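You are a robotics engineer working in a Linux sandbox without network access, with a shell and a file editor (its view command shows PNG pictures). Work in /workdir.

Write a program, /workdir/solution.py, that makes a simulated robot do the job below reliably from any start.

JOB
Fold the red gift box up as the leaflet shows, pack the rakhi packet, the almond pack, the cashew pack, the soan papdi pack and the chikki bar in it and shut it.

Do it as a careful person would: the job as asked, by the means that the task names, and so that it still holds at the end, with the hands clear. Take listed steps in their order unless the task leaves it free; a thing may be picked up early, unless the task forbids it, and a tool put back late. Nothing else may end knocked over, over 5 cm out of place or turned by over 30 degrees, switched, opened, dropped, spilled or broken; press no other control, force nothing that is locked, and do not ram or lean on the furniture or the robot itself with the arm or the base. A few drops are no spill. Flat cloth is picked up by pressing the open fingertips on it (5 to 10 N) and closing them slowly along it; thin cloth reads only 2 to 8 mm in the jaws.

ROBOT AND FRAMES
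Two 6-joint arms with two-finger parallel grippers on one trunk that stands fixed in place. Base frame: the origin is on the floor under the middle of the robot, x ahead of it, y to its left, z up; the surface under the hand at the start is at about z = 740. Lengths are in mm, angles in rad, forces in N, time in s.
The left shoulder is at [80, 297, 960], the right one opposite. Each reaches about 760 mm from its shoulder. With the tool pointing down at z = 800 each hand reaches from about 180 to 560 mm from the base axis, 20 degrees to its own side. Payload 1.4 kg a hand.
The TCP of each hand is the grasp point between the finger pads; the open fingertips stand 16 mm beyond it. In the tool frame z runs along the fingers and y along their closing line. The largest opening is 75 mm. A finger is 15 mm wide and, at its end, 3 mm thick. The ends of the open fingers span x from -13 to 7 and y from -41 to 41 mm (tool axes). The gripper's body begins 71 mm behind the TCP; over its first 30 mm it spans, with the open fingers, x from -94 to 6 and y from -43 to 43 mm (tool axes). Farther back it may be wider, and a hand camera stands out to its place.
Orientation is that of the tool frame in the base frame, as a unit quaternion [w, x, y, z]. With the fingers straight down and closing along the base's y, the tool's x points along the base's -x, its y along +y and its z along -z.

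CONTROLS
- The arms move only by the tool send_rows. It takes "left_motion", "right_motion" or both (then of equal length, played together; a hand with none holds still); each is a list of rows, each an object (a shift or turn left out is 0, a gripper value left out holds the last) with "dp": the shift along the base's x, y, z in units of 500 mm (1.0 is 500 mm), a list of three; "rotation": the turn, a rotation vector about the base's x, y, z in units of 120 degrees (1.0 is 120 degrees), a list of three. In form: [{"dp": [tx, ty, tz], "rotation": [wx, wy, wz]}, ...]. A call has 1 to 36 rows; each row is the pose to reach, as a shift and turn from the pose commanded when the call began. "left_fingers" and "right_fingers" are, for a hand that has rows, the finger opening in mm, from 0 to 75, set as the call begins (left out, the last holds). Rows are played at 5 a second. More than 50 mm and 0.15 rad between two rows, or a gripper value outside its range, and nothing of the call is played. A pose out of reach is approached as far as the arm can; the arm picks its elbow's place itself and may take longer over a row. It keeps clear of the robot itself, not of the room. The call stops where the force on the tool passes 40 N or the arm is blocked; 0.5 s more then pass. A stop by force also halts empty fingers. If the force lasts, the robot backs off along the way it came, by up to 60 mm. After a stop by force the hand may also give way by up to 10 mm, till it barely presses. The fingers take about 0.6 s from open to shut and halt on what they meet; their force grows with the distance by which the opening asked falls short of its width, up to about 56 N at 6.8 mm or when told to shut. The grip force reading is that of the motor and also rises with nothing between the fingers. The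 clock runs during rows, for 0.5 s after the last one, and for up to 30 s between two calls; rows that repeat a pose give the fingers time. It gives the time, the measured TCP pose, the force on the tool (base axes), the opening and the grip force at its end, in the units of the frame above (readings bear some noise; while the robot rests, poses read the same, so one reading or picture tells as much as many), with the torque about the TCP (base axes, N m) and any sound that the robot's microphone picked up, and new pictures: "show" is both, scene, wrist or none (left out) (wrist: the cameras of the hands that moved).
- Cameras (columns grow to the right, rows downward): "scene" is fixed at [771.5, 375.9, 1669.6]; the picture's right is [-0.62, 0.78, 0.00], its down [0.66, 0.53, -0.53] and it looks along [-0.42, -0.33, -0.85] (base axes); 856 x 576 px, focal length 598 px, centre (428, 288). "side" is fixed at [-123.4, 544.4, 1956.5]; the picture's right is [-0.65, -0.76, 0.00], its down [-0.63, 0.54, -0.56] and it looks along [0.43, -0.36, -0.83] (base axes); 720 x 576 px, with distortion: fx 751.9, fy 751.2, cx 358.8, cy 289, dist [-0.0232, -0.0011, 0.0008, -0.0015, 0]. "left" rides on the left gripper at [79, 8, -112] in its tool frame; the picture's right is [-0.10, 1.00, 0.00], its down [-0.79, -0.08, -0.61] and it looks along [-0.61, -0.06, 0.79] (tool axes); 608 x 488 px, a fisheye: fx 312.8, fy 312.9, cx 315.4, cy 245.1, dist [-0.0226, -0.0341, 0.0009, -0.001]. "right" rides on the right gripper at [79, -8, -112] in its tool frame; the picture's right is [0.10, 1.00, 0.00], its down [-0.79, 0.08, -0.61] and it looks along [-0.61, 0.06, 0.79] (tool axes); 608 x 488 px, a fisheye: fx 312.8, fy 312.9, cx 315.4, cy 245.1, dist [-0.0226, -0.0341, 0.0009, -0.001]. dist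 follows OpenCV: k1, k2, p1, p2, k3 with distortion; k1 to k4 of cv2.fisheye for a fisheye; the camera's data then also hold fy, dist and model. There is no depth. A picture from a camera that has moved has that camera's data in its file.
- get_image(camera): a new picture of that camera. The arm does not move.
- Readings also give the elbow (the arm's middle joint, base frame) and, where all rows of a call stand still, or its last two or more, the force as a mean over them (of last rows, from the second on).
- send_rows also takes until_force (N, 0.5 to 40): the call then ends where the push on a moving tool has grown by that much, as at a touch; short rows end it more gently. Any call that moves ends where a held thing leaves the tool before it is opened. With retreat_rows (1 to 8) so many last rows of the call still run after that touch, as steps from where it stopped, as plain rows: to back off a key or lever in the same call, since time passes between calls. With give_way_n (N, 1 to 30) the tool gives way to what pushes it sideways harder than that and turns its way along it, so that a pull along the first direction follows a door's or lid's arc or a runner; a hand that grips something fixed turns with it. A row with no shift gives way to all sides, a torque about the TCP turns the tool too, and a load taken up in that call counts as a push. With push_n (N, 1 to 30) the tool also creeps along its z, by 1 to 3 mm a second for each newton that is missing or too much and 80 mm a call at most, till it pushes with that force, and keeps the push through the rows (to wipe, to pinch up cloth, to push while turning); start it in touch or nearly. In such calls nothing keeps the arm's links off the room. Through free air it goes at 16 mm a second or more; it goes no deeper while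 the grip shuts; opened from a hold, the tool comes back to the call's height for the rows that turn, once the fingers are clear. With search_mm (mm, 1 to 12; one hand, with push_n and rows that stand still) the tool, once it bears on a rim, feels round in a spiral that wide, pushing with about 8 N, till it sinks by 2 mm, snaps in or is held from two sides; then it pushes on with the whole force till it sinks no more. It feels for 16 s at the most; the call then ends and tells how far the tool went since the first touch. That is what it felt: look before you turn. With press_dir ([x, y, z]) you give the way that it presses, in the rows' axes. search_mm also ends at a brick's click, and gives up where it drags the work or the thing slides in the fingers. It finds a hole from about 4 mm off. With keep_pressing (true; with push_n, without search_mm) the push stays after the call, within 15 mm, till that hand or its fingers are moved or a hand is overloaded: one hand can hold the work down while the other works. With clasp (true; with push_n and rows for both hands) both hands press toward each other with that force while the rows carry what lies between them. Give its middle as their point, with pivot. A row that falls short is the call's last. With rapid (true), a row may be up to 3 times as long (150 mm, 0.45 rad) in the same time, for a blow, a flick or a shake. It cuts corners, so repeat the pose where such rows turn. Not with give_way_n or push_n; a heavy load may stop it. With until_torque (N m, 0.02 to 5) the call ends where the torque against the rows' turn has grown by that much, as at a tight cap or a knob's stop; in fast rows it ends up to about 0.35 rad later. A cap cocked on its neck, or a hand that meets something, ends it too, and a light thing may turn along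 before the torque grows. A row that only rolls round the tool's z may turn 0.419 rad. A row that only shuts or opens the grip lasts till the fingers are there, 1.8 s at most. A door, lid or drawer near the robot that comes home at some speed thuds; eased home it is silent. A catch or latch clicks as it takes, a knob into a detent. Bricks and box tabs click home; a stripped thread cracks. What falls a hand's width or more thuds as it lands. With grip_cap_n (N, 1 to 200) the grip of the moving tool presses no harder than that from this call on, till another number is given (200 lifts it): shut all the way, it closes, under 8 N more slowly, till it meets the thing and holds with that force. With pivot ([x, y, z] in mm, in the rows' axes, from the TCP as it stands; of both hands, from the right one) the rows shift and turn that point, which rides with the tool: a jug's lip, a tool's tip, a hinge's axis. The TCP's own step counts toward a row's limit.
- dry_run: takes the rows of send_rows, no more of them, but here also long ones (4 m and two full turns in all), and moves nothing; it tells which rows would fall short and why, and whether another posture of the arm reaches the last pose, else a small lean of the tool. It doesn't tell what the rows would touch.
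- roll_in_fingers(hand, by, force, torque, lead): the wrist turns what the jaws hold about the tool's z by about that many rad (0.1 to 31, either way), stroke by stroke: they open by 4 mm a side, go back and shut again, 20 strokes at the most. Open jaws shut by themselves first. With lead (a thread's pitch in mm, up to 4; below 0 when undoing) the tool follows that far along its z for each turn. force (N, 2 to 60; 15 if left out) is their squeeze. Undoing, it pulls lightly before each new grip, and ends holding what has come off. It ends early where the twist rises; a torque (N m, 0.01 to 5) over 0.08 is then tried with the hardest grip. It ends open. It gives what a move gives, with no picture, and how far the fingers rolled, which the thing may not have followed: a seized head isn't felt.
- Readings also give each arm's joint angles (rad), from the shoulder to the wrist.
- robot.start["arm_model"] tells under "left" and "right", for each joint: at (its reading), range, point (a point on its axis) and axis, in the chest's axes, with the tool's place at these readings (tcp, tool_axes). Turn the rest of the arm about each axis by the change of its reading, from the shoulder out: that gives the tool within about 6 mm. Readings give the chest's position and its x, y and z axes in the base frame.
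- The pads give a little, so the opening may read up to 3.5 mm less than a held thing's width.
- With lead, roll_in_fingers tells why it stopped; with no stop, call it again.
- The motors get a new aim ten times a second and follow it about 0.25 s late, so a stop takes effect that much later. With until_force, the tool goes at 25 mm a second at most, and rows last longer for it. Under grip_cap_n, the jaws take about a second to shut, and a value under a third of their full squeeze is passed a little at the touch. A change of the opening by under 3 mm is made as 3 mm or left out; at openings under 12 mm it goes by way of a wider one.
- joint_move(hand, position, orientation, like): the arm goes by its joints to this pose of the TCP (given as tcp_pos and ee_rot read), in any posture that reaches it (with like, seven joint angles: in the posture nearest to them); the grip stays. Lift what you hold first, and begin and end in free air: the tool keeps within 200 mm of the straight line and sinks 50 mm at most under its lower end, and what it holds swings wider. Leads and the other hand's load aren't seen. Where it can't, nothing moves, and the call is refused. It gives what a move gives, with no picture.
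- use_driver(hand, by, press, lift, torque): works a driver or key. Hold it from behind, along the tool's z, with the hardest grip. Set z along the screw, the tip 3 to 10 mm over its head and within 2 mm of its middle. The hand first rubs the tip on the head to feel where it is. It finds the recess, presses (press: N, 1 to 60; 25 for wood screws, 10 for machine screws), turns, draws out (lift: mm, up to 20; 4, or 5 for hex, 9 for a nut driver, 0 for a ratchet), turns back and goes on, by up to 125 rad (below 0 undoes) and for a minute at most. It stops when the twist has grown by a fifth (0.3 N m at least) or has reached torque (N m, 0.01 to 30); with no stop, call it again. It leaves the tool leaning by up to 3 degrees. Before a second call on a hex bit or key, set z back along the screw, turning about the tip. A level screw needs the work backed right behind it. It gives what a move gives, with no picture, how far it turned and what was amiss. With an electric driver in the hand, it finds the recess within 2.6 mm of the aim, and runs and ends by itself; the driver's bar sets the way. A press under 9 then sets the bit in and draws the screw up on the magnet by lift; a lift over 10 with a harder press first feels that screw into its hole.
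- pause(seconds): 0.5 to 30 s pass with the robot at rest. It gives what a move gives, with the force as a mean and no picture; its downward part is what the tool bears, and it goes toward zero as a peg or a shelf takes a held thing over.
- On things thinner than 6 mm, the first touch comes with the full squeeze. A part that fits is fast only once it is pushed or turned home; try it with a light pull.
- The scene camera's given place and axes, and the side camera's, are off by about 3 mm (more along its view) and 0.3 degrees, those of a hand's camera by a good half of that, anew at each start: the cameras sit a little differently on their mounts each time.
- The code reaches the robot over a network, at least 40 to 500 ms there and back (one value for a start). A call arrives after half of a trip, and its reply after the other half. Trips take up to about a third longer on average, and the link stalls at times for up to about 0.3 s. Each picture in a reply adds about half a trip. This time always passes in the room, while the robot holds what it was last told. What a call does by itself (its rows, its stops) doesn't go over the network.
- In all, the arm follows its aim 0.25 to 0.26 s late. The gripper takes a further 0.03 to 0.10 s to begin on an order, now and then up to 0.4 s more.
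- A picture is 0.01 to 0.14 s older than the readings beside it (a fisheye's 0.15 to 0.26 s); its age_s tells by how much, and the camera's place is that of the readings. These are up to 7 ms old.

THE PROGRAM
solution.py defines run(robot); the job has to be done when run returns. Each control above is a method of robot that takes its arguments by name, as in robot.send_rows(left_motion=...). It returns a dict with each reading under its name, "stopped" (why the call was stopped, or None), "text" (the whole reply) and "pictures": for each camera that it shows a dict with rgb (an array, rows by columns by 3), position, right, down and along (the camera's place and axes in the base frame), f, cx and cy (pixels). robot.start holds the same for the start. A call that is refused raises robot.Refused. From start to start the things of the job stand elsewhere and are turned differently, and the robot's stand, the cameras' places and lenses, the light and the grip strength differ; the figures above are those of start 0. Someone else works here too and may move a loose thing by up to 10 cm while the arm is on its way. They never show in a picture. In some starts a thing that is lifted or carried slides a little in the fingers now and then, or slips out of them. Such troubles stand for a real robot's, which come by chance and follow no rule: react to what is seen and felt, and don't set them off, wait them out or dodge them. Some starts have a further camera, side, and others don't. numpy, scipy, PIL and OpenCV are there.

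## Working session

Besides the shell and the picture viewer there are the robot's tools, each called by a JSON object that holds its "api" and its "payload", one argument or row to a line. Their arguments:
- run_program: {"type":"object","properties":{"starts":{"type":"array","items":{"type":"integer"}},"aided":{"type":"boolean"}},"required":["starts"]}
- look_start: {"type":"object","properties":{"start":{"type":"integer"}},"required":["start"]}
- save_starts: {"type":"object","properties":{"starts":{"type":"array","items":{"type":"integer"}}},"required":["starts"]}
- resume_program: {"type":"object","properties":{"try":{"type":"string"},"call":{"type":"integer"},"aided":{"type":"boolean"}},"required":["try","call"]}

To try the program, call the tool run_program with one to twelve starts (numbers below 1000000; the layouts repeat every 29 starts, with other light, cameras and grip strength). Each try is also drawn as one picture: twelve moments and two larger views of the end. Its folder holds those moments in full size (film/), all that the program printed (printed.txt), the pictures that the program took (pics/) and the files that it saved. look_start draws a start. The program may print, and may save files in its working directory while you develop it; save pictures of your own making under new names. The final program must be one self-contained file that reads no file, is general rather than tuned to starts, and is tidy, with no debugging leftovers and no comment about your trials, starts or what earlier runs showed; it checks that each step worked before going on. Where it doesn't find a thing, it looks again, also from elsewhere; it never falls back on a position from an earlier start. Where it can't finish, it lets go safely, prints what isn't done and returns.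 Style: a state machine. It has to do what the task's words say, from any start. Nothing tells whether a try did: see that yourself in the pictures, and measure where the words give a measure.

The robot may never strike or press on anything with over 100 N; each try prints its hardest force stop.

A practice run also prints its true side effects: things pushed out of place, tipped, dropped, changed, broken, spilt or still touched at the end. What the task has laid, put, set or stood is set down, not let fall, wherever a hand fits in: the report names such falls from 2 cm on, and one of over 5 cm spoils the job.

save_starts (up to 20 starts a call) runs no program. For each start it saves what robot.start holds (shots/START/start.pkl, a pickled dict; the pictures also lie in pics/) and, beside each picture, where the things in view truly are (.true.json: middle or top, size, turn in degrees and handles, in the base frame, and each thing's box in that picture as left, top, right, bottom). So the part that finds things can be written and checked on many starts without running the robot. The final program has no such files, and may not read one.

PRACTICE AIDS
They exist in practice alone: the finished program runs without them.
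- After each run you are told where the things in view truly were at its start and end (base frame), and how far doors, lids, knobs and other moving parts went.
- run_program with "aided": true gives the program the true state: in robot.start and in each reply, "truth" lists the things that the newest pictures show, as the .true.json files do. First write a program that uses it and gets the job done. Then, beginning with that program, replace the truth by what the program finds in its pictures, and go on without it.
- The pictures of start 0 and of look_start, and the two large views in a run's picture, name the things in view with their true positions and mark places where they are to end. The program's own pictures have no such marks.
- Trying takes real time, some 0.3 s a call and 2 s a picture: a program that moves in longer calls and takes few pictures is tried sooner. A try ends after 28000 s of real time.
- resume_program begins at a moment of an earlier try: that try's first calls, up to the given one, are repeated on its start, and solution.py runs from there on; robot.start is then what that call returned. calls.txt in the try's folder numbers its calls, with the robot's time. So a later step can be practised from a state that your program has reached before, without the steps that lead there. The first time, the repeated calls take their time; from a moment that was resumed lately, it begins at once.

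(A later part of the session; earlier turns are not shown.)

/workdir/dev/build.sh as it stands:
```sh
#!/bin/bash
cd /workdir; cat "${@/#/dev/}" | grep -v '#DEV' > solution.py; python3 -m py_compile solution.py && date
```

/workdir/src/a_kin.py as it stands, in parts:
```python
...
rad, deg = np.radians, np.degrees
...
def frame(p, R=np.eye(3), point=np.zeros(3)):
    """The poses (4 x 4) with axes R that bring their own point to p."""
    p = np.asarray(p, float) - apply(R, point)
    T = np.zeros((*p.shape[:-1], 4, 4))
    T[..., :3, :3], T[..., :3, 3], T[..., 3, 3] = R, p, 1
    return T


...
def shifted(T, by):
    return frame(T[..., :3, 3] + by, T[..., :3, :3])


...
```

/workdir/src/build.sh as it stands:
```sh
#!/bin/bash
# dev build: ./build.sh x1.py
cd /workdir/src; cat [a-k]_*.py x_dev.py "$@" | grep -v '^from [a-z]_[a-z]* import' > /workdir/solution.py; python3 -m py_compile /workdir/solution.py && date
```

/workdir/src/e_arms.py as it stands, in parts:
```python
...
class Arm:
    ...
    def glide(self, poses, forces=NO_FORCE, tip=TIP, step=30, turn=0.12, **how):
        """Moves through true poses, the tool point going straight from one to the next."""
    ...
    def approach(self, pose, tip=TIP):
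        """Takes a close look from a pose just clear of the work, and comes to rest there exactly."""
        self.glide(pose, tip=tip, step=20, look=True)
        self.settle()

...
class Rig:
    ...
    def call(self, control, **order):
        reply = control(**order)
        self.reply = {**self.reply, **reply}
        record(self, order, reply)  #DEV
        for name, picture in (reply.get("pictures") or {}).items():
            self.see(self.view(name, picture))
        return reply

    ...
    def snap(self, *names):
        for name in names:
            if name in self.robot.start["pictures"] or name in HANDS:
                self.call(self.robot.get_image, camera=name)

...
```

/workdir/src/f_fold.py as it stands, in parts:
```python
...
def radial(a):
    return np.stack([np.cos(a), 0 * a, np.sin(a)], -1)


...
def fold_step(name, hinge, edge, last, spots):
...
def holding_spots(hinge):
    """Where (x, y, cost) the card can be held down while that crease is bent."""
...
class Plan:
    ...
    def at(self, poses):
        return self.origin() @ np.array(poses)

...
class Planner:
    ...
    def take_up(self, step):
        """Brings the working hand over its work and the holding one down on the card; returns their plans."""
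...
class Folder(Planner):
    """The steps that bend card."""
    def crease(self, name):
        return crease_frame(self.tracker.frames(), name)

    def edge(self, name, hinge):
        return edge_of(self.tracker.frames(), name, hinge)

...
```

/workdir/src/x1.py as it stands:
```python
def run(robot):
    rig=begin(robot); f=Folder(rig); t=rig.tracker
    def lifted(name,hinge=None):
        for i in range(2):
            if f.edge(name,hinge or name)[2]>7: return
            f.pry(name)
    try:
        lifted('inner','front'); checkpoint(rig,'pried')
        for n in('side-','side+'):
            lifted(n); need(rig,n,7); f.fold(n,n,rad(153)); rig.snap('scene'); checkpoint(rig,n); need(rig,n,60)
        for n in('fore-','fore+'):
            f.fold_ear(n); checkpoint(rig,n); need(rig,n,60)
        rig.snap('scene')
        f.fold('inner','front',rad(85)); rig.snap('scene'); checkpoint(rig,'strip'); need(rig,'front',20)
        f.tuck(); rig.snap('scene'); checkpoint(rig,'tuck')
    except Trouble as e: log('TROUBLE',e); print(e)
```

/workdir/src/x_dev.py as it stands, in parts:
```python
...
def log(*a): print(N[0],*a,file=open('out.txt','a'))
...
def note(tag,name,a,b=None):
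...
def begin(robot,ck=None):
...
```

{"api": "run_program", "payload": {
  "starts": [12,6],
  "aided": true
}}

```text
start 12: the program ran to its end; ended at 283 s after 138 calls; force stops 0; side effects: gift inner is still touched; picture: runs/022_start12/film.png
truly, at the start (base frame, mm): red gift box middle [408.0, 62.0, 742.0], turned -170.0 degrees; rakhi packet middle [321.0, 450.0, 748.0], turned -17.0 degrees; red gift box inside top [408.0, 61.0, 743.0], turned -170.0 degrees; almond pack middle [437.0, 437.0, 750.0], turned -163.0 degrees; cashew pack middle [535.0, 453.0, 750.0], turned -93.0 degrees; soan papdi pack middle [339.0, 312.0, 750.0], turned -61.0 degrees; chikki bar middle [442.0, -360.0, 748.0], turned -114.0 degrees; red gift box inner wall middle [377.0, 232.0, 742.0], turned to 0.0 degrees (shut 90.0, open 0.0); red gift box right lid wing middle [333.0, -180.0, 742.0], turned to 0.0 degrees (shut 90.0, open 0.0); red gift box lid flap middle [466.0, -257.0, 742.0], turned to -0.0 degrees (shut 90.0, open 0.0); red gift box wall top middle [382.0, 203.0, 742.0], turned to -0.0 degrees (shut 90.0, open 0.0); red gift box front wall middle [387.0, 174.0, 742.0], turned to -0.0 degrees (shut 90.0, open 0.0); red gift box right front ear middle [262.0, 150.0, 742.0], turned to -0.0 degrees (shut 90.0, open 0.0); red gift box lid middle [448.0, -155.0, 741.0], turned to 0.1 degrees (shut 90.0, open 0.0); red gift box left front ear middle [513.0, 196.0, 742.0], turned to -0.0 degrees (shut 90.0, open 0.0); red gift box right back ear middle [302.0, -72.0, 742.0], turned to -0.0 degrees (shut 90.0, open 0.0)
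truly, at the end (base frame, mm): red gift box middle [402.0, 61.0, 741.0], turned -169.0 degrees; rakhi packet middle [321.0, 450.0, 748.0], turned -17.0 degrees; red gift box inside top [402.0, 60.0, 743.0], turned -169.0 degrees; almond pack middle [437.0, 437.0, 750.0], turned -163.0 degrees; cashew pack middle [535.0, 453.0, 750.0], turned -93.0 degrees; soan papdi pack middle [339.0, 312.0, 750.0], turned -61.0 degrees; chikki bar middle [442.0, -360.0, 748.0], turned -114.0 degrees; red gift box inner wall middle [387.0, 134.0, 821.0], turned to 29.6 degrees (shut 90.0, open 0.0); red gift box wall top middle [384.0, 152.0, 798.0], turned to 17.6 degrees (shut 90.0, open 0.0); red gift box front wall middle [384.0, 149.0, 768.0], turned to 83.5 degrees (shut 90.0, open 0.0); red gift box back wall middle [423.0, -50.0, 741.0], turned to 0.0 degrees (shut 90.0, open 0.0); red gift box right front ear middle [304.0, 128.0, 776.0], turned to 88.7 degrees (shut 90.0, open 0.0); red gift box left front ear middle [467.0, 161.0, 777.0], turned to 87.0 degrees (shut 90.0, open 0.0); red gift box right back ear middle [310.0, -71.0, 765.0], turned to -10.1 degrees (shut 90.0, open 0.0); red gift box right side middle [293.0, 40.0, 767.0], turned to 70.5 degrees (shut 90.0, open 0.0); red gift box left back ear middle [532.0, -28.0, 766.0], turned to -0.9 degrees (shut 90.0, open 0.0)
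truly, parts that move: red gift box inner wall turns from 90 (shut) to 0 (open) degrees: 0 at the start, -0.1 to 50.3 on the way, 29.6 at the end; red gift box right lid wing turns from 90 (shut) to 0 (open) degrees: 0 at the start, 0 to 0.2 on the way, 0.2 at the end; red gift box lid flap turns from 90 (shut) to 0 (open) degrees: -0 at the start, -0 to -0 on the way, -0 at the end; red gift box wall top turns from 90 (shut) to 0 (open) degrees: -0 at the start, -0 to 31.1 on the way, 17.6 at the end; red gift box front wall turns from 90 (shut) to 0 (open) degrees: -0 at the start, -0.3 to 102.8 on the way, 83.5 at the end; red gift box right front ear turns from 90 (shut) to 0 (open) degrees: -0 at the start, -28 to 171.9 on the way, 88.7 at the end; red gift box lid turns from 90 (shut) to 0 (open) degrees: 0.1 at the start, -0.2 to 0.1 on the way, -0.1 at the end; red gift box left front ear turns from 90 (shut) to 0 (open) degrees: -0 at the start, -4.5 to 162 on the way, 87 at the end

start 6: the program ran to its end; ended at 270 s after 142 calls; force stops 0; side effects: gift inner is still touched; picture: runs/022_start6/film.png
truly, at the start (base frame, mm): red gift box middle [408.0, 64.0, 741.0], turned 173.0 degrees; rakhi packet middle [563.0, 271.0, 748.0], turned -96.0 degrees; red gift box inside top [408.0, 63.0, 743.0], turned 173.0 degrees; almond pack middle [342.0, 358.0, 750.0], turned 127.0 degrees; cashew pack middle [659.0, 236.0, 750.0], turned -14.0 degrees; soan papdi pack middle [455.0, 421.0, 750.0], turned 147.0 degrees; chikki bar middle [420.0, -424.0, 748.0], turned -81.0 degrees; red gift box right back ear middle [268.0, -33.0, 741.0], turned to 0.0 degrees (shut 90.0, open 0.0); red gift box right front ear middle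 [293.0, 191.0, 741.0], turned to -0.0 degrees (shut 90.0, open 0.0); red gift box wall top middle [424.0, 207.0, 741.0], turned to -0.0 degrees (shut 90.0, open 0.0); red gift box inner wall middle [427.0, 236.0, 741.0], turned to -0.0 degrees (shut 90.0, open 0.0); red gift box front wall middle [421.0, 177.0, 741.0], turned to -0.0 degrees (shut 90.0, open 0.0); red gift box right side middle [280.0, 79.0, 741.0], turned to 0.0 degrees (shut 90.0, open 0.0); red gift box right lid wing middle [265.0, -146.0, 741.0], turned to 0.0 degrees (shut 90.0, open 0.0); red gift box back wall middle [395.0, -48.0, 741.0], turned to -0.0 degrees (shut 90.0, open 0.0); red gift box lid middle [383.0, -155.0, 741.0], turned to 0.0 degrees (shut 90.0, open 0.0)
truly, at the end (base frame, mm): red gift box middle [411.0, 62.0, 741.0], turned 173.0 degrees; rakhi packet middle [563.0, 271.0, 748.0], turned -96.0 degrees; red gift box inside top [410.0, 60.0, 743.0], turned 173.0 degrees; almond pack middle [342.0, 358.0, 750.0], turned 127.0 degrees; cashew pack middle [659.0, 236.0, 750.0], turned -14.0 degrees; soan papdi pack middle [455.0, 421.0, 750.0], turned 147.0 degrees; chikki bar middle [420.0, -424.0, 748.0], turned -81.0 degrees; red gift box inner wall middle [419.0, 134.0, 818.0], turned to 51.5 degrees (shut 90.0, open 0.0); red gift box wall top middle [422.0, 154.0, 798.0], turned to 5.7 degrees (shut 90.0, open 0.0); red gift box front wall middle [421.0, 151.0, 768.0], turned to 83.2 degrees (shut 90.0, open 0.0); red gift box back wall middle [397.0, -51.0, 742.0], turned to 0.1 degrees (shut 90.0, open 0.0); red gift box left front ear middle [503.0, 135.0, 776.0], turned to 87.3 degrees (shut 90.0, open 0.0); red gift box right front ear middle [342.0, 154.0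, 774.0], turned to 88.5 degrees (shut 90.0, open 0.0); red gift box right back ear middle [281.0, -34.0, 765.0], turned to -19.3 degrees (shut 90.0, open 0.0); red gift box right side middle [304.0, 74.0, 767.0], turned to 76.8 degrees (shut 90.0, open 0.0); red gift box left back ear middle [507.0, -64.0, 766.0], turned to -1.2 degrees (shut 90.0, open 0.0)
truly, parts that move: red gift box right back ear turns from 90 (shut) to 0 (open) degrees: 0 at the start, -46.5 to 0.3 on the way, -19.3 at the end; red gift box right front ear turns from 90 (shut) to 0 (open) degrees: -0 at the start, -44.6 to 171.9 on the way, 88.5 at the end; red gift box wall top turns from 90 (shut) to 0 (open) degrees: -0 at the start, -0.5 to 14.9 on the way, 5.7 at the end; red gift box inner wall turns from 90 (shut) to 0 (open) degrees: -0 at the start, -0.2 to 68.8 on the way, 51.5 at the end; red gift box front wall turns from 90 (shut) to 0 (open) degrees: -0 at the start, -0.3 to 99.9 on the way, 83.2 at the end; red gift box right side turns from 90 (shut) to 0 (open) degrees: 0 at the start, 0 to 151.9 on the way, 76.8 at the end; red gift box right lid wing turns from 90 (shut) to 0 (open) degrees: 0 at the start, 0 to 0.2 on the way, 0.2 at the end; red gift box back wall turns from 90 (shut) to 0 (open) degrees: -0 at the start, -2.2 to 0.5 on the way, 0.1 at the end
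```

```bash
cd /workdir/runs; for d in 022_start12 02[23]_start6; do echo == $d; cut -c1-190 $d/out.txt | grep -v '^0 see' | head -90; done
```

```text
== 022_start12
0 t=0 PRY UP INNER  left score 1.79 at [ -18. -170.   17.] z [0.01, -0.05, -1.0] x [-1.0, -0.2, 0.0] 
2 see left 0.94 125 [-0.4 -0. ] 0.5 
2    settle left [-0.  -0.5 -0.1] [ 0.   0.1 -0.1  0.1 -0.1 -0.1]
3   land [ 58.9 -18.8  -2.3] aim [ 57.9 -18.   -1.4] w 71.0 g 0.0 F [-1. -2. 12.]  [408.0, 62.0] -170.0
4   draw [ 53.1 -18.7  -2.3] aim [ 52.6 -18.   -1.2] w 60.4 g 8.2 F [-0. -2. 11.]  [407.0, 64.0] -170.0
6   nip [ 55.  -17.4  -4.5] aim [ 52.9 -18.8  -1.2] w 60.1 g 6.7 F [-1. -1. 26.]  [407.0, 64.0] -170.0
10   lean 43 [ -7.  -17.3  -2.4] aim [ -5.5 -18.8   1.4] w 52.8 g 6.4 F [ 2.  0. 25.] top=19 inner=22 [407.0, 63.0] -170.0
12 see left 0.91 116 [0.9 1.5] 0.6 
12 t=29 PRY UP INNER  left score 1.66 at [  17. -168.   19.] z [-0.0, 0.02, -1.0] x [-1.0, -0.2, 0.0] 
14 see left 0.93 165 [0.7 1.4] 0.6 
14    settle left [-1.3 -0.4 -0.9] [-0.  -0.1  0.4 -0.4 -0.1  0. ]
15   land [57.7 19.  -2.8] aim [57.9 18.  -1.4] w 70.6 g 0.1 F [ 1. -1. 10.] top=3 inner=5 [407.0, 63.0] -170.0
16   draw [51.1 18.9 -2.8] aim [52.3 18.  -1.1] w 59.7 g 6.7 F [1. 0. 9.] top=5 inner=6 [407.0, 64.0] -170.0
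18   nip [50.7 22.5 -5.5] aim [51.1 18.9 -1.2] w 59.7 g 7.0 F [ 2. -3. 25.] top=5 inner=6 [407.0, 64.0] -170.0
22   lean 43 [-9.3 20.9 -2.5] aim [-7.2 19.   1.4] w 51.5 g 12.3 F [ 1. -2. 24.] top=16 inner=37 [407.0, 63.0] -170.0
24 see left 0.94 121 [0.8 1.4] 0.7 top=8/5 inner=8/14
24 CHECKPOINT pried top=5 inner=14 | truth top=5 inner=14
24 t=56 PRY UP SIDE-  left score 0.92 at [-125.  -57.   18.] z [-0.04, -0.01, -1.0] x [-0.2, 1.0, 0.0] 
26 see left 0.9 176 [0.7 1.3] 0.6 
26    settle left [-0.6 -0.   0.9] [ 0.  -0.8  1.4 -0.9 -0.1  0.1]
27   land [59.2 58.4 -3.5] aim [59.2 58.  -1.4] w 72.3 g 0.0 F [-4.  3. 10.]  [407.0, 63.0] -170.0
28   draw [52.7 57.3 -3.6] aim [53.8 58.  -1.2] w 61.4 g 6.0 F [-1.  1. 11.]  [407.0, 63.0] -170.0
30   nip [50.2 57.1 -8.3] aim [52.6 57.3 -1.2] w 61.1 g 11.7 F [ 2. -1. 26.]  [407.0, 63.0] -170.0
34   lean 43 [-14.6  57.2  -5. ] aim [-7.  57.3  1.4] w 56.8 g 7.1 F [ 2. -1. 22.] side-=44 [407.0, 63.0] -169.0
36 see left 0.76 153 [0.6 3.1] 0.8 
36 t=86 FOLD SIDE-  left score 1.40 at [-129.  -61.   28.] z [-0.05, -0.52, -0.85] x [-0.2, 0.8, -0.5] | right score 2.58 at [36. 61. 19.] z [-0.18, 0.1, -0.98] x [-0.9, 0.5, 0.2] gap 45
40 see left 0.88 177 [0.7 3.2] 0.8 
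40    settle left [ 0.3 -1.3  2.4] [-0.2 -0.7  0.8 -0.7  0.1 -0.3]
41    settle left [-1.9  0.7 -2.4] [ 0.   0.5 -0.5  0.7  0.1 -0.2]
43   hook [44.1 59.   3.1] aim [49.1 58.   4.3] w 74.9 g 1.5 F [ 9. -1. -0.] side-=22 [407.0, 63.0] -170.0
44   sweep [23.8 59.2 29.1] aim [25.9 58.  34.6] w 74.9 g 1.7 F [ 7. -0. -2.] side-=58 [407.0, 63.0] -170.0
45   sweep [-7.4 59.4 37. ] aim [-11.5  58.   40.6] w 74.9 g 1.6 F [ 9. -1. -1.] side-=99 [407.0, 63.0] -170.0
46   sweep [-23.1  57.   20.3] aim [-37.6  58.   19.2] w 74.9 g 0.8 F [ 4. -1.  5.] side-=135 fore-=-2 aft-=-2 [407.0, 63.0] -170.0
47   more [-23.5  56.9  19.7] aim [-39.9  58.   13.7] w 74.9 g 0.5 F [3. 2. 8.] side-=136 fore-=-3 aft-=-3 [407.0, 63.0] -170.0
48   more [-21.6  55.6  17.4] aim [-41.4  58.    8.1] w 74.9 g 1.3 F [3. 2. 7.] side-=136 fore-=-4 aft-=-4 [407.0, 63.0] -170.0
49   more [-21.6  55.2  16.6] aim [-42.2  58.    2.2] w 74.9 g 0.0 F [ 2.  3. 10.] side-=137 fore-=-4 aft-=-4 [407.0, 63.0] -170.0
52 see left 0.94 187 [0.8 2.8] 0.7 
53 see scene 0.97 174 [0.1 0.9] 0.6 
53 CHECKPOINT side- top=5 inner=14 side-=77 | truth top=5 inner=14 side-=77
53 t=117 PRY UP SIDE+  left score 1.57 at [125. -57.  18.] z [0.04, 0.01, -1.0] x [-0.2, 1.0, 0.0] 
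56 see left 0.95 150 [-0.2  0.7] 0.6 
56    settle left [-0.1  0.1  0.3] [-0.1 -0.1  0.1 -0.   0.2 -0.2]
57   land [ 60.2 -58.2  -3.3] aim [ 59.2 -58.   -1.4] w 74.6 g 0.1 F [ 1.  0. 10.]  [407.0, 63.0] -170.0
58   draw [ 57.3 -59.6  -3.4] aim [ 54.  -58.   -1.2] w 61.7 g 6.3 F [ 2.  1. 12.]  [402.0, 63.0] -169.0
60   nip [ 60.5 -61.4  -5.5] aim [ 57.3 -59.5  -1.3] w 61.7 g 6.3 F [ 1.  2. 26.]  [401.0, 63.0] -169.0
64   lean 43 [ -5.1 -60.4  -1.4] aim [ -2.6 -59.5   1.4] w 57.1 g 7.1 F [ 1. -0. 26.] side+=46 [401.0, 63.0] -169.0
66 see left 0.83 132 [0.9 0.9] 0.0 
66 t=149 FOLD SIDE+  right score 1.32 at [129.  61.  29.] z [0.05, 0.52, -0.85] x [0.3, -0.8, -0.5] | left score 2.39 at [-37. -61.  20.] z [0.26, -0.04, -0.97] x [-1.0, 0.2, -0.3] gap 36
70 see right 0.93 143 [0.7 0.7] 0.1 
70    settle right [ 0.1 -0.9 -0.3] [-0.1 -0.1  0.2 -0.2 -0.   0.2]
71   hook [45.2 59.5  5. ] aim [48.9 58.   5.1] w 74.9 g 0.3 F [ 6. -0.  2.] side+=19 [401.0, 63.0] -169.0
72   sweep [24.  59.4 33.8] aim [25.4 58.  34.8] w 74.9 g 0.2 F [ 4.  0. -2.] side+=58 [401.0, 63.0] -169.0
73   sweep [-12.2  59.8  40.7] aim [-11.7  58.   40.6] w 74.9 g 0.1 F [7. 1. 1.] side+=103 [401.0, 63.0] -169.0
74   sweep [-34.5  59.9  26. ] aim [-37.6  58.   19.2] w 74.9 g 0.1 F [6. 2. 9.] side+=139 fore+=-8 aft+=-8 [402.0, 63.0] -169.0
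75   more [-36.1  59.5  23.5] aim [-39.9  58.   13.7] w 74.9 g 0.0 F [ 7.  3. 13.] side+=143 fore+=-16 aft+=-16 [402.0, 63.0] -169.0
76   more [-37.2  59.9  22. ] aim [-41.1  58.    9.4] w 74.9 g 0.0 F [ 7.  4. 12.] side+=145 fore+=-22 aft+=-22 [402.0, 63.0] -169.0
77   more [-38.2  59.6  20.6] aim [-41.6  58.    6.9] w 74.9 g 0.0 F [ 6.  4. 14.] side+=147 fore+=-28 aft+=-28 [402.0, 63.0] -169.0
80 see right 0.79 129 [0.2 0.9] 0.1 fore+=0/-10 aft+=0/-10
81 see scene 0.97 197 [-0.7  0.3] 0.1 
81 CHECKPOINT side+ top=5 inner=14 side+=80 fore+=-10 aft+=-10 side-=76 | truth top=5 inner=14 side+=81 fore+=-10 aft+=-10 side-=77
81 t=180 FOLD FORE-  left score 1.49 at [ -94. -147.   31.] z [-0.2, -0.21, -0.96] x [-0.1, -1.0, 0.2] | right score 3.15 at [ 41. 171.  19.] z [-0.13, -0.16, -0.98] x [-0.6, -0.8, 0.2] gap 
85 see left 0.99 116 [-0.7  0.3] 0.1 
85    settle left [-0.5 -0.8 -1.1] [-0.1  0.2 -0.1  0.1 -0.   0.1]
86   sweep [ -57.2 -142.9   14.6] aim [ -57.5 -142.5   16.3] w 74.9 g 0.1 F [ 1.  0. -1.] side-=77 fore-=17 [402.0, 63.0] -169.0
87   sweep [ -31.6 -122.5   16.2] aim [ -33.7 -124.2   16.3] w 74.9 g 0.0 F [-3. -2. -1.] side-=77 fore-=60 [402.0, 63.0] -169.0
88   sweep [-27.7 -91.5  17. ] aim [-27.1 -94.8  16.3] w 74.9 g 0.0 F [ 3. -2.  2.] side-=73 fore-=104 [402.0, 63.0] -169.0
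89   sweep [-42.2 -71.8  17.3] aim [-35.8 -73.8  16.3] w 74.9 g 0.2 F [ 1. -2. -0.] side-=66 fore-=140 [402.0, 63.0] -169.0
90   sweep [-55.3 -61.6  15.9] aim [-53.9 -59.9  16.3] w 74.9 g 0.1 F [ 4. -2.  1.] side-=61 fore-=162 [402.0, 63.0] -169.0
93 see left 0.7 129 [-0.7  0.6] 0.2 fore-=80/84
93 CHECKPOINT fore- top=5 inner=14 side+=80 fore+=-11 aft+=-10 side-=76 fore-=84 | truth top=5 inner=14 fore+=-10 aft+=-10 fore-=84
93 t=205 FOLD FORE+  left score 1.20 at [  95. -121.   31.] z [0.13, -0.26, -0.96] x [-0.2, -1.0, 0.2] | right score 3.25 at [ 41. 171.  19.] z [-0.13, -0.16, -0.98] x [-0.6, -0.8, 0.2] gap 
97 see left 0.93 107 [-0.5  0.7] 0.3 
97    settle left [1.1 1.9 1.2] [ 0.6 -0.1 -0.3  0.5 -0.1  0.5]
98    settle left [-1.2 -1.5  0.7] [-0.5 -0.3  0.   0.2  0.1 -0.5]
99   sweep [  63.8 -116.8   14.3] aim [  61.6 -118.8   16.3] w 74.9 g 0.0 F [2. 0. 1.] side+=81 fore+=9 [402.0, 63.0] -169.0
100   sweep [  35.1 -100.5   16. ] aim [  34.9 -104.8   16.3] w 74.9 g 0.0 F [ 4. -1.  1.] fore+=52 [402.0, 63.0] -169.0
101   sweep [ 24.7 -71.5  16.8] aim [ 23.5 -77.   16.3] w 74.9 g 0.0 F [ 3. -1.  2.] side+=81 fore+=97 [402.0, 63.0] -169.0
102   sweep [ 38.1 -44.4  16.6] aim [ 32.6 -48.3  16.3] w 74.9 g 0.0 F [-1. -0.  2.] side+=78 fore+=140 [402.0, 63.0] -169.0
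103   sweep [ 57.5 -33.2  15.3] aim [ 50.7 -34.5  16.3] w 74.9 g 0.1 F [-2.  1. -1.] side+=74 fore+=172 [402.0, 63.0] -169.0
106 see left 0.79 127 [1.  1.5] 0.4 
106 CHECKPOINT fore+ front=-2 top=5 inner=14 side+=81 fore+=89 aft+=-10 side-=72 fore-=84 | truth top=5 inner=14 fore+=89 aft+=-10 fore-=84
107 see scene 0.98 197 [-0.2 -0.1] 0.1 
107 t=227 FOLD FRONT  left score 1.79 at [ -18. -171.   23.] z [0.03, -0.17, -0.98] x [-1.0, -0.2, 0.0] | right score 2.57 at [33. 53. 19.] z [-0.31, 0.35, -0.88] x [-0.6, 0.7, 0.5] gap 47
111 see left 0.85 121 [-0.1  0.1] 0.1 side+=78/74 side-=71/62
111    settle left [-0.4  0.9 -0.3] [ 0.1  0.1 -0.1  0.1  0.1  0. ]
112   hook [106.5 -14.5  -2.7] aim [106.5 -18.   -0.8] w 74.9 g 0.4 F [4. 1. 3.] top=5 inner=14 side+=74 fore+=89 aft+=-10 side-=62 fore-=84 [401.0, 63.0] -169.0
113   sweep [ 80.8 -15.6  41.3] aim [ 89.5 -18.   44.7] w 74.9 g 0.1 F [ 2.  1. -2.] front=15 top=14 inner=26 side+=74 fore+=89 aft+=-10 side-=62 fore-=84 [401.0, 63.0] -169.0
114   sweep [ 43.3 -16.1  80.5] aim [ 46.  -18.   83.2] w 74.9 g 0.1 F [ 3.  4. -0.] front=44 top=14 inner=26 side+=74 fore+=89 aft+=-10 side-=62 fore-=84 [401.0, 63.0] -169.0
115   sweep [ -9.7 -16.3  93.2] aim [ -7. -18.  94.] w 74.9 g 0.0 F [4. 3. 0.] front=78 top=14 inner=25 side+=74 fore+=89 aft+=-10 side-=62 fore-=84 [401.0, 63.0] -169.0
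118 see left 0.96 175 [0.1 0. ] 0.3 
== 022_start6
0 t=0 PRY UP INNER  left score 1.81 at [  17. -170.   17.] z [-0.01, -0.05, -1.0] x [-1.0, 0.1, 0.0] 
2 see left 0.94 156 [-0.7 -0.3] 0.3 
2    settle left [ 0.6 -0.7  1.7] [-0.1 -0.1 -0.3  0.3  0.  -0.1]
3   land [57.2 17.3 -0.9] aim [58.  18.  -1.4] w 70.8 g 0.2 F [-3. -3. 12.]  [408.0, 64.0] 173.0
4   draw [53.3 17.6 -0.8] aim [51.9 18.  -1.1] w 58.8 g 0.2 F [-1. -1. 11.]  [408.0, 64.0] 173.0
6   nip [53.7 20.9 -5.3] aim [52.8 17.7 -1.2] w 57.7 g 11.9 F [-1. -3. 26.]  [408.0, 64.0] 173.0
10   lean 43 [-10.4  18.   -1.7] aim [-4.4 17.7  1.4] w 52.1 g 10.5 F [ 1. -2. 27.] top=10 inner=30 [408.0, 63.0] 174.0
12 see left 0.96 120 [-0.1 -0.5] -0.6 top=5/0 inner=5/9
12 t=26 PRY UP INNER  left score 1.84 at [  17. -169.   18.] z [-0.0, -0.04, -1.0] x [-1.0, 0.1, 0.0] 
14 see left 0.93 160 [-0.9 -1.3] -0.6 
14    settle left [-1.1 -1.9  0.6] [-0.2 -0.3  0.4 -0.2 -0.3 -0. ]
15    settle left [-1.1  0.9 -0.5] [-0.1  0.2 -0.2  0.4  0.3  0. ]
16   land [58.3 16.4 -1.4] aim [57.9 18.  -1.4] w 71.1 g 0.1 F [ 0. -2. 13.] inner=9 [408.0, 63.0] 174.0
17   draw [52.9 16.4 -1.3] aim [52.9 18.  -1.2] w 60.8 g 9.6 F [ 1. -3. 12.] inner=9 [407.0, 64.0] 174.0
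19   nip [54.8 19.4 -5.6] aim [52.8 16.6 -1.3] w 60.5 g 9.3 F [ 1. -2. 27.] inner=9 [407.0, 64.0] 174.0
23   lean 43 [-6.5 17.9 -4.6] aim [-5.9 16.6  1.4] w 48.2 g 8.8 F [ 1. -1. 25.] top=6 inner=45 [407.0, 62.0] 174.0
25 see left 0.95 122 [ 0.5 -0.5] -0.6 top=7/-0 inner=10/18
25 CHECKPOINT pried inner=18 | truth inner=18
25 t=53 PRY UP SIDE-  left score 1.37 at [-125.  -58.   18.] z [-0.04, 0.01, -1.0] x [-0.1, -1.0, 0.0] 
27 see left 0.88 107 [ 0.4 -0.4] -0.6 
27    settle left [-1.6 -0.2 -0.9] [-0.2 -0.5  1.  -0.7  0.3  0. ]
28   land [56.  58.1 -3.2] aim [59.2 58.  -1.4] w 72.2 g 0.1 F [-1.  1. 10.]  [407.0, 62.0] 174.0
29   draw [51.1 58.  -3.4] aim [53.5 58.  -1.2] w 60.8 g 2.8 F [-3. -0. 10.]  [409.0, 62.0] 173.0
31   nip [ 47.9  57.6 -10.2] aim [50.9 58.4 -1.3] w 60.2 g 12.1 F [ 2.  0. 25.]  [409.0, 62.0] 173.0
35   lean 43 [-17.5  56.8  -3.4] aim [-8.3 58.4  1.4] w 49.8 g 0.0 F [ 0. -0. 16.] side-=15 [408.0, 62.0] 173.0
37 see left 0.98 104 [4.  2.2] 0.8 
37 t=81 FOLD SIDE-  left score 1.05 at [-129.   -4.   28.] z [-0.2, -0.48, -0.85] x [-0.0, -0.9, 0.5] | right score 2.28 at [33. 65. 19.] z [-0.19, 0.43, -0.88] x [-0.4, 0.8, 0.5] gap 37
41 see left 0.95 143 [4.8 2.1] 0.7 
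41    settle left [-2.7  1.9 -1.9] [ 0.  -1.2  2.7 -1.6  0.3 -0.2]
42    settle left [-3.5  1.1 -3.4] [ 0.1  0.4  0.1  0.5 -0.1  0.4]
44   hook [42.1 -2.2  1.5] aim [49.5 -0.   3. ] w 75.0 g 1.3 F [ 9.  1. -1.] side-=15 [409.0, 62.0] 173.0
45   sweep [26.  -2.5 28.2] aim [26.6 -0.  34. ] w 75.0 g 2.1 F [10.  2. -3.] side-=47 [408.0, 62.0] 173.0
46   sweep [-6.5 -2.2 41. ] aim [-11.1  -0.   40.6] w 75.0 g 2.3 F [7. 0. 1.] side-=86 [408.0, 62.0] 173.0
47   sweep [-28.1  -1.1  22.7] aim [-37.6  -0.   19.1] w 74.8 g 0.7 F [3. 1. 6.] side-=128 [408.0, 62.0] 173.0
48   more [-30.8  -1.3  19.8] aim [-39.9  -0.   13.6] w 74.8 g 0.4 F [0. 1. 6.] side-=134 [408.0, 62.0] 173.0
49   more [-29.9  -1.9  18.1] aim [-41.1  -0.    9.6] w 74.8 g 0.4 F [2. 1. 8.] side-=135 [408.0, 62.0] 173.0
50   more [-29.9  -2.1  17.7] aim [-41.7  -0.    6.5] w 74.8 g 0.4 F [2. 2. 9.] side-=135 [408.0, 62.0] 173.0
53 see left 0.82 135 [2.9 2.3] 0.5 
54 see scene 0.97 175 [0.5 0.8] 0.3 
54 CHECKPOINT side- inner=18 side-=73 | truth side-=73
54 t=110 PRY UP SIDE+  left score 1.43 at [125. -57.  18.] z [0.04, -0.01, -1.0] x [0.1, 1.0, 0.0] 
57 see left 0.91 150 [0.1 0.2] 0.3 
57    settle left [-1.7  1.4  0.7] [ 0.1 -0.2  0.2  0.4 -0.1 -0.2]
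58    settle left [-0.   0.9 -1.1] [ 0.1  0.1  0.2 -0.3 -0.1  0.5]
59   land [ 58.5 -56.2  -1.3] aim [ 59.1 -58.   -1.4] w 74.5 g 0.0 F [-2.  1. 13.]  [408.0, 62.0] 173.0
60   draw [ 55.8 -56.9  -1.3] aim [ 54.  -58.   -1.2] w 61.9 g 9.0 F [ 0.  0. 13.]  [409.0, 62.0] 173.0
62   nip [ 62.6 -55.8  -3.8] aim [ 55.7 -56.9  -1.3] w 61.9 g 8.8 F [-2.  1. 25.]  [409.0, 62.0] 173.0
65   lean 33 [ -5.  -58.1  -4. ] aim [ -4.3 -56.9   1.3] w 49.8 g 0.1 F [-0. -0. 24.] side+=9 [409.0, 62.0] 173.0
67 see left 0.83 139 [ 0.1 -2.5] 0.1 side+=12/9
67 t=142 FOLD SIDE+  left score 1.19 at [131. -57.  23.] z [0.14, -0.28, -0.95] x [-0.2, -1.0, 0.3] | right score 2.55 at [-37.  61.  20.] z [0.25, 0.06, -0.97] x [-0.9, -0.2, -0.3] gap 51
71 see left 0.9 115 [-0.1 -2.2] 0.1 
71    settle left [ 1.  -0.4 -1.6] [-0.   0.9 -0.9  0.6  0.   0.2]
72   hook [ 49.6 -63.4   1.6] aim [ 51.3 -58.   -1.4] w 75.0 g 2.1 F [ 5. -2.  4.] side+=9 [410.0, 61.0] 173.0
73   sweep [ 36.7 -62.8  30.1] aim [ 29.7 -58.   35. ] w 75.0 g 1.8 F [ 6. -1. -3.] side+=41 [410.0, 61.0] 173.0
74   sweep [-15.4 -61.3  43.1] aim [-12.6 -58.   43.2] w 75.0 g 1.0 F [ 7. -1.  2.] side+=110 [410.0, 61.0] 173.0
75   sweep [-33.4 -60.3  28.1] aim [-40.2 -58.   20.4] w 74.8 g 1.2 F [ 6. -3. 12.] side+=141 fore+=-13 aft+=-13 [410.0, 61.0] 173.0
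76   more [-35.  -59.7  25.4] aim [-42.6 -58.   14.6] w 75.0 g 1.1 F [ 6. -4. 12.] side+=145 fore+=-22 aft+=-22 [410.0, 61.0] 173.0
77   more [-36.5 -59.7  22.5] aim [-44.3 -58.    8.5] w 75.0 g 0.8 F [ 5. -6. 18.] side+=148 fore+=-31 aft+=-31 [410.0, 61.0] 173.0
78   more [-37.8 -59.6  20.4] aim [-44.8 -58.    4.9] w 75.0 g 1.1 F [ 5. -6. 17.] side+=152 fore+=-45 aft+=-46 [410.0, 61.0] 173.0
81 see left 0.89 80 [-0.3 -1.1] -0.1 fore+=0/-19 aft+=0/-20
82 see scene 0.95 199 [-0.2  0.1] -0.0 
82 CHECKPOINT side+ inner=17 side+=80 fore+=-19 aft+=-20 side-=72 | truth side+=82 fore+=-19 aft+=-20 side-=73
82 t=175 FOLD FORE-  left score 1.64 at [ -89. -132.   33.] z [-0.17, 0.02, -0.98] x [-0.1, -1.0, 0.0] | right score 3.22 at [ 42. 170.  19.] z [-0.21, 0.03, -0.98] x [-1.0, 0.1, 0.2] gap 54
86 see left 0.99 122 [-0.1  0.2] -0.0 
86    settle left [ 3.8 -0.9 -0.9] [-0.1  1.8 -3.1  1.7  0.1  0.1]
87    settle left [ 1.6  0.3 -3.2] [ 0.   1.1 -1.4  0.6  0.1  0.2]
89   sweep [ -55.9 -128.8   25.4] aim [ -53.8 -130.3   17.5] w 74.8 g 0.6 F [-6.  0. -2.] side-=78 fore-=16 [410.0, 61.0] 173.0
90   sweep [ -29.8 -109.6   23.1] aim [ -29.9 -111.9   17.5] w 74.8 g 0.1 F [-3. -2.  1.] side-=80 fore-=60 [410.0, 61.0] 173.0
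91   sweep [-28.5 -79.5  22. ] aim [-23.5 -82.5  17.5] w 74.8 g 0.1 F [ 3. -2.  1.] side-=77 fore-=109 [410.0, 61.0] 173.0
92   sweep [-41.3 -60.   25.5] aim [-32.2 -61.5  17.5] w 74.8 g 0.1 F [ 2. -2.  1.] side-=67 fore-=141 [410.0, 61.0] 173.0
93   sweep [-60.9 -46.7  26.8] aim [-50.3 -47.6  17.5] w 74.8 g 0.0 F [ 4. -1.  0.] side-=63 fore-=171 [410.0, 61.0] 173.0
96 see left 0.75 138 [-0.4  0.8] 0.3 side-=72/63
96 CHECKPOINT fore- inner=17 side+=81 fore+=-19 aft+=-20 side-=63 fore-=86 | truth inner=18 aft+=-20 side-=63 fore-=87
96 t=197 FOLD FORE+  left score 1.83 at [ 102. -131.   31.] z [0.14, -0.26, -0.96] x [-0.2, -1.0, 0.2] | right score 3.24 at [ 42. 170.  19.] z [-0.21, 0.02, -0.98] x [-1.0, 0.1, 0.2] gap 12
100 see left 0.98 93 [-0.3  1.1] 0.2 
100    settle left [1.1 0.2 0. ] [-0.4  0.5 -0.8  0.7  0.6  0. ]
101   sweep [  69.4 -131.2   14.5] aim [  68.1 -132.2   16.2] w 74.8 g 0.1 F [3. 1. 2.] side+=82 [410.0, 61.0] 173.0
102   sweep [  35.3 -117.9   17.5] aim [  39.5 -122.7   16.2] w 74.8 g 0.8 F [ 2. -1.  1.] fore+=48 [410.0, 61.0] 173.0
103   sweep [ 22.9 -93.1  18.3] aim [ 23.7 -97.   16.2] w 74.8 g 0.0 F [ 2. -0.  0.] fore+=84 [410.0, 61.0] 173.0
104   sweep [ 29.  -63.   16.9] aim [ 28.1 -67.3  16.2] w 74.8 g 0.0 F [-3.  1. -2.] side+=81 fore+=127 [410.0, 61.0] 173.0
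105   sweep [ 55.4 -45.   15.6] aim [ 50.6 -47.3  16.2] w 74.5 g 0.2 F [-3. -0. -2.] side+=72 fore+=172 [410.0, 61.0] 173.0
108 see left 0.81 129 [-0.   1.5] 0.1 
108 CHECKPOINT fore+ top=-2 inner=17 side+=81 fore+=88 aft+=-20 side-=63 fore-=87 | truth inner=18 back=-2 fore+=88 aft+=-20 fore-=87
109 see scene 0.97 175 [-0.   0.5] 0.0 
109 t=217 FOLD FRONT  left score 1.77 at [ -18. -172.   23.] z [-0.02, -0.17, -0.98] x [-1.0, 0.1, 0.0] | right score 2.68 at [36. 49. 19.] z [-0.08, 0.19, -0.98] x [-0.4, 0.9, 0.2] gap 41
113 see left 0.94 116 [0.1 0.9] 0.0 side+=80/77
113    settle left [3.8 0.  2.1] [-0.1  0.4 -1.4  0.9  0.4  0.1]
114    settle left [ 0.9 -0.5 -1.4] [-0.1  0.3 -0.2 -0.2  0.1  0.1]
115   hook [102.8 -14.3  -0.4] aim [107.2 -18.   -1.2] w 75.0 g 1.7 F [ 3. -1.  1.] inner=18 side+=77 fore+=88 aft+=-20 side-=63 fore-=87 [410.0, 61.0] 173.0
116   sweep [ 83.4 -14.6  40.1] aim [ 91.  -18.   43.6] w 75.0 g 1.2 F [ 2. -1. -1.] front=12 top=8 inner=34 side+=77 fore+=88 aft+=-20 side-=63 fore-=87 [410.0, 61.0] 173.0
```

```bash
cd /workdir/runs; for d in 022_start12 022_start6; do echo == $d; cut -c1-200 $d/out.txt | grep -A40 'CHECKPOINT strip' | sed 's/\[40.*//'; done
```

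```text
== 022_start12
119 CHECKPOINT strip front=38 top=6 inner=16 side+=74 fore+=88 aft+=-11 side-=61 fore-=84 | truth front=37 top=8 inner=16 side+=74 fore+=89 aft+=-10 side-=62 fore-=84
119 t=252 TUCK IN THE FRONT  left score 1.97 at [  -0. -207.   74.] z [0.05, -0.24, -0.97] x [-1.0, -0.2, 0.0] | right score 3.01 at [21. 64. 19.] z [-0.18, 0.1, -0.98] x [-0.9, 0.5, 0.2] gap 76
123 see left 0.9 106 [0.  0.5] 0.2 
123    settle left [-0.5  0.5  0.2] [ 0.1  0.  -0.   0.2 -0.  -0.1]
124   sweep [20.2  0.2 92. ] aim [23.1 -0.  89.6] w 45.9 g 0.2 F [ 2.  3. -0.] front=66 top=10 inner=19 side+=74 fore+=89 aft+=-10 fore-=84 
125   sweep [-32.9   0.3  86.5] aim [-25.2  -0.   85.2] w 45.9 g 0.0 F [2. 1. 1.] front=93 top=15 inner=26 side+=75 fore+=102 aft+=-10 fore-=103 
126   sweep [-49.3   0.3  64.5] aim [-43.8  -0.   56.9] w 46.2 g 1.1 F [1. 1. 9.] front=99 top=25 inner=44 side+=74 fore+=133 aft+=-10 fore-=123 
127   down [-47.8   0.6  61.8] aim [-43.   -0.   44.3] w 46.2 g 0.1 F [ 3.  1. 11.] front=99 top=25 inner=46 side+=73 fore+=135 aft+=-10 fore-=125 
128   down [-48.3   0.6  60.4] aim [-39.4  -0.   36.1] w 42.2 g 0.5 F [ 3.  2. 14.] front=99 top=25 inner=48 side+=73 fore+=133 aft+=-10 side-=72 fore-=127 
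129   down [-48.5   0.5  59. ] aim [-33.7  -0.   29.1] w 35.3 g 0.0 F [ 2.  2. 16.] front=99 top=25 inner=50 side+=72 fore+=132 aft+=-10 side-=73 fore-=128 
130   down [-45.9  -1.3  58.3] aim [-26.2  -0.   23.6] w 28.4 g 5.6 F [-1. -0. 19.] front=99 top=25 inner=50 side+=72 fore+=130 aft+=-10 side-=73 fore-=128 
131   down [-38.5  -1.5  57.4] aim [-17.5  -0.   20.3] w 18.8 g 0.6 F [-2. -1. 17.] front=100 top=28 inner=47 side+=72 fore+=136 aft+=-10 side-=72 fore-=134 
132   down [-27.5  -1.4  55. ] aim [-8.2 -0.  19.1] w 0.0 g 28.4 F [ 0.  3. 14.] front=103 top=31 inner=42 side+=71 fore+=146 aft+=-10 side-=71 fore-=145 
133   shut [-27.5  -1.6  55. ] aim [-8.2 -0.  19.1] w 0.0 g 28.5 F [ 0.  1. 15.] front=103 top=31 inner=42 side+=70 fore+=144 aft+=-10 side-=70 fore-=144 
134   open [-37.8  -1.9  58.3] aim [-8.2 -0.  19.1] w 29.0 g 0.0 F [-1.  3. 15.] front=100 top=30 inner=41 side+=71 fore+=133 aft+=-10 side-=70 fore-=134 
137 see left 0.25 79 [-0.1  1.8] 0.4 front=93/84 top=90/18 inner=90/30 side+=92/70 fore-=90/87
138 see scene 0.97 104 [-0.4  1.8] 0.1 
138 CHECKPOINT tuck front=84 top=17 inner=30 side+=71 fore+=90 aft+=-11 side-=81 fore-=87 aft-=-2 | truth front=84 top=18 inner=30 side+=70 fore+=89 aft+=-10 fore-=87
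== 022_start6
122 CHECKPOINT strip front=38 inner=19 side+=76 fore+=88 aft+=-20 side-=62 fore-=87 | truth front=36 inner=20 side+=77 fore+=88 aft+=-20 side-=63 fore-=87
122 t=241 TUCK IN THE FRONT  left score 1.97 at [  -0. -211.   71.] z [-0.03, -0.24, -0.97] x [-1.0, 0.1, 0.0] | right score 3.10 at [19. 66. 20.] z [0.18, -0.19, -0.97] x [-0.7, 0.7, -0.3] gap 43
126 see left 0.91 123 [-0.1  0.8] 0.0 
126    settle left [ 1.9 -0.1  1.8] [-0.2 -0.2 -0.3  0.1  0.4 -0.2]
127    settle left [-0.6 -0.  -0.7] [ 0.  -0.1  0.4 -0.4 -0.  -0.1]
128   sweep [18.9 -0.6 89.7] aim [24.6 -0.  89.8] w 45.6 g 0.0 F [ 1.  1. -0.] front=68 top=4 inner=24 side+=77 fore+=88 aft+=-20 fore-=87 [410.0, 61.0] 173.0
129   sweep [-32.8  -0.   83.9] aim [-25.4  -0.   85.4] w 45.6 g 0.1 F [2. 1. 2.] front=94 top=9 inner=34 side+=77 fore+=109 aft+=-20 fore-=104 [411.0, 61.0] 173.0
130   sweep [-45.9   0.2  65.5] aim [-43.8  -0.   56.9] w 45.9 g 0.5 F [ 1. -1.  8.] front=99 top=15 inner=52 side+=77 fore+=146 aft+=-20 fore-=122 [411.0, 61.0] 173.0
131   down [-44.9   0.3  62.6] aim [-43.   -0.   44.3] w 45.9 g 0.3 F [ 2. -0. 13.] front=100 top=15 inner=53 side+=76 fore+=149 aft+=-20 fore-=124 [411.0, 61.0] 173.0
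132   down [-45.2   0.4  60.9] aim [-39.4  -0.   36.1] w 41.7 g 0.1 F [ 2.  2. 14.] front=100 top=15 inner=55 side+=76 fore+=149 aft+=-20 side-=70 fore-=125 [411.0, 61.0] 173.0
133   down [-45.3   0.1  59.9] aim [-33.6  -0.   29. ] w 35.0 g 0.0 F [ 1.  2. 16.] front=100 top=15 inner=57 side+=76 fore+=149 aft+=-19 side-=71 fore-=126 [410.0, 61.0] 173.0
134   down [-42.5  -0.4  58.5] aim [-26.2  -0.   23.6] w 28.3 g 1.4 F [-1.  3. 18.] front=100 top=15 inner=59 side+=76 fore+=148 aft+=-19 side-=71 fore-=128 [411.0, 61.0] 173.0
135   down [-40.2  -1.1  58.8] aim [-17.5  -0.   20.2] w 18.8 g 5.0 F [-2. -1. 17.] front=99 top=14 inner=61 side+=76 fore+=145 aft+=-19 side-=72 fore-=128 [411.0, 61.0] 173.0
136   down [-28.8  -1.1  57.9] aim [-8.2 -0.  19.1] w 2.2 g 6.9 F [-3. -1. 16.] front=99 top=14 inner=61 side+=76 fore+=146 aft+=-19 side-=72 fore-=130 [411.0, 61.0] 173.0
137   shut [-28.4  -1.2  57.8] aim [-8.2 -0.  19.1] w 0.0 g 45.4 F [-2. -0. 14.] front=99 top=14 inner=62 side+=76 fore+=144 aft+=-19 side-=72 fore-=130 [411.0, 61.0] 173.0
138   open [-32.6  -1.9  60.3] aim [-8.2 -0.  19.1] w 29.4 g 0.1 F [-2.  1. 15.] front=92 top=13 inner=69 side+=77 fore+=101 aft+=-19 side-=71 fore-=119 [411.0, 62.0] 173.0
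141 see left 0.19 79 [-0.5  0.2] 0.1 front=90/83 top=90/6 inner=90/52 side+=93/77 fore-=90/87
142 see scene 0.92 119 [-0.9  0.2] -0.1 
142 CHECKPOINT tuck front=83 top=6 inner=51 side+=76 fore+=90 aft+=-20 side-=85 fore-=87 aft-=-2 | truth front=83 top=6 inner=52 side+=77 fore+=88 aft+=-19 fore-=87
```

View /workdir/runs/022_start12/film.png

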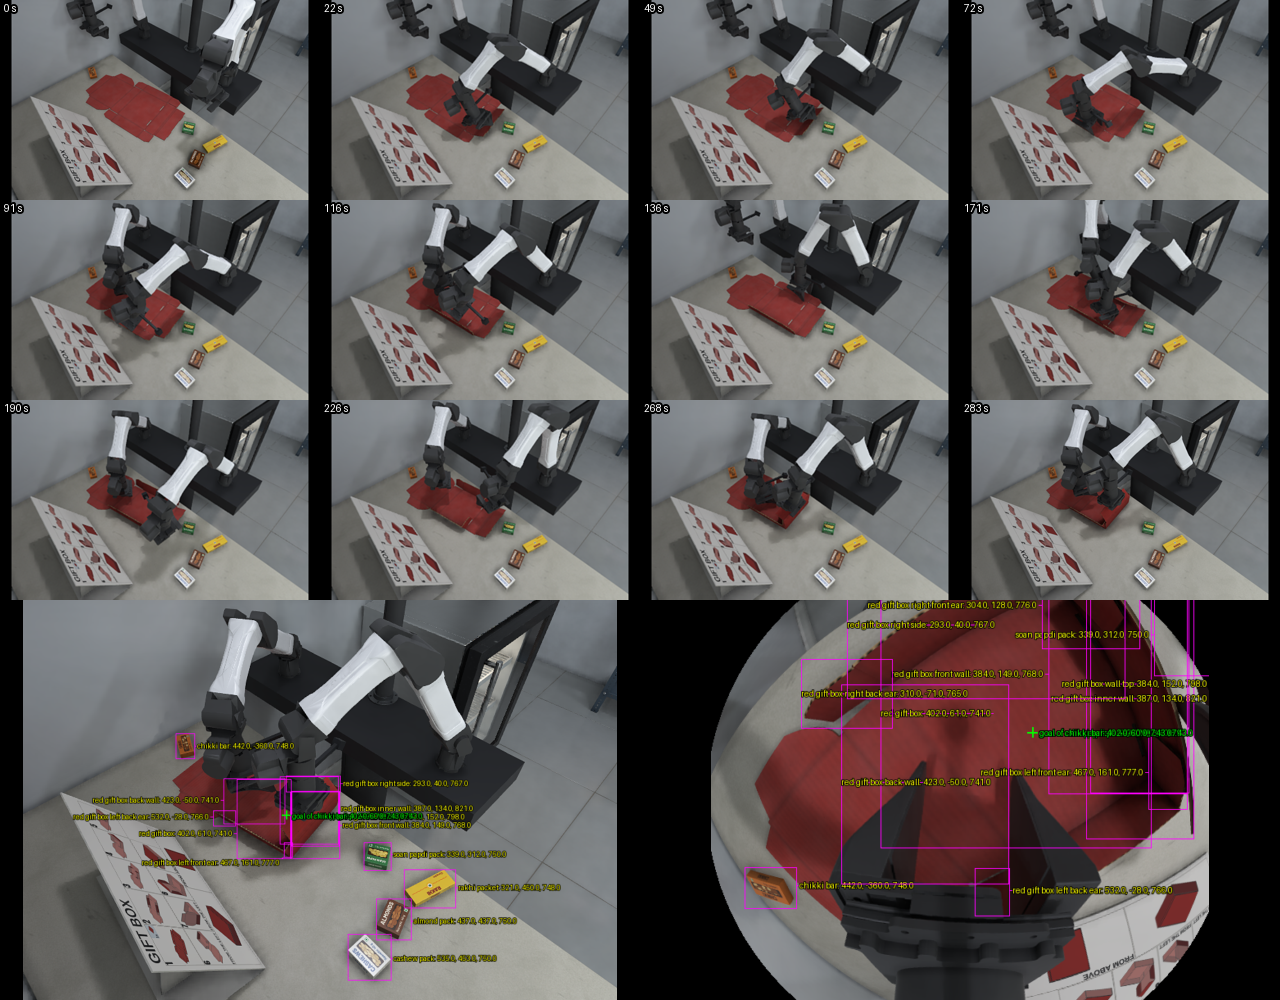

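```bash
cd /workdir/src; cat > x2.py <<'E'
def run(robot):
    rig=begin(robot,'/workdir/runs/022_start12/ck_side+.pkl'); f=Folder(rig); t=rig.tracker
    name='side+'
    try:
        plan,holder=f.take_up(fold_step(name,name,f.edge(name,name),rad(150),holding_spots(name))); arm=plan.arm
        poses=lambda p: plan.at(frame(p+Y*plan.along,plan.R,plan.tip))
        arm.approach(plan.at(shifted(plan.poses[1],Z*14)),plan.tip)
        C=f.crease(name)[:3,:3]
        def go(a,F,r=43,**k): arm.glide(poses(r*radial(rad(np.array(a,float)))),(F*radial(rad(np.array(a,float))+np.pi/2))@C.T,plan.tip,step=8,**{'rest':0,**k})
        def show(tag): rig.snap('scene'); note(tag,name,arm,plan.tip)
        def release(): go([130,110,90,70,62],0); show('REST')
        go([62],0)
        go([80,100,120,135],4); go([140],6); note('at',name,arm,plan.tip); release()
        go([80,100,120,135],4); go([140],6); rig.call(robot.pause,seconds=25); note('held',name,arm,plan.tip); release()
        for i in range(3): go([80,100,120,135],4); go([142],8); go([120,90,70],0)
        note('x3',name,arm,plan.tip); release()
        go([80,100,120,135],4)
        for a,F in((145,10),(152,15),(158,20),(162,25),(166,29)): go([a],F); note(f'F{F}',name,arm,plan.tip)
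        go([150],5); release()
        rig.call(robot.pause,seconds=15); show('later')
    except Trouble as e: log('TROUBLE',e); print(e)
E
./build.sh x2.py
```

```text
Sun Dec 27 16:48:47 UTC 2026
```

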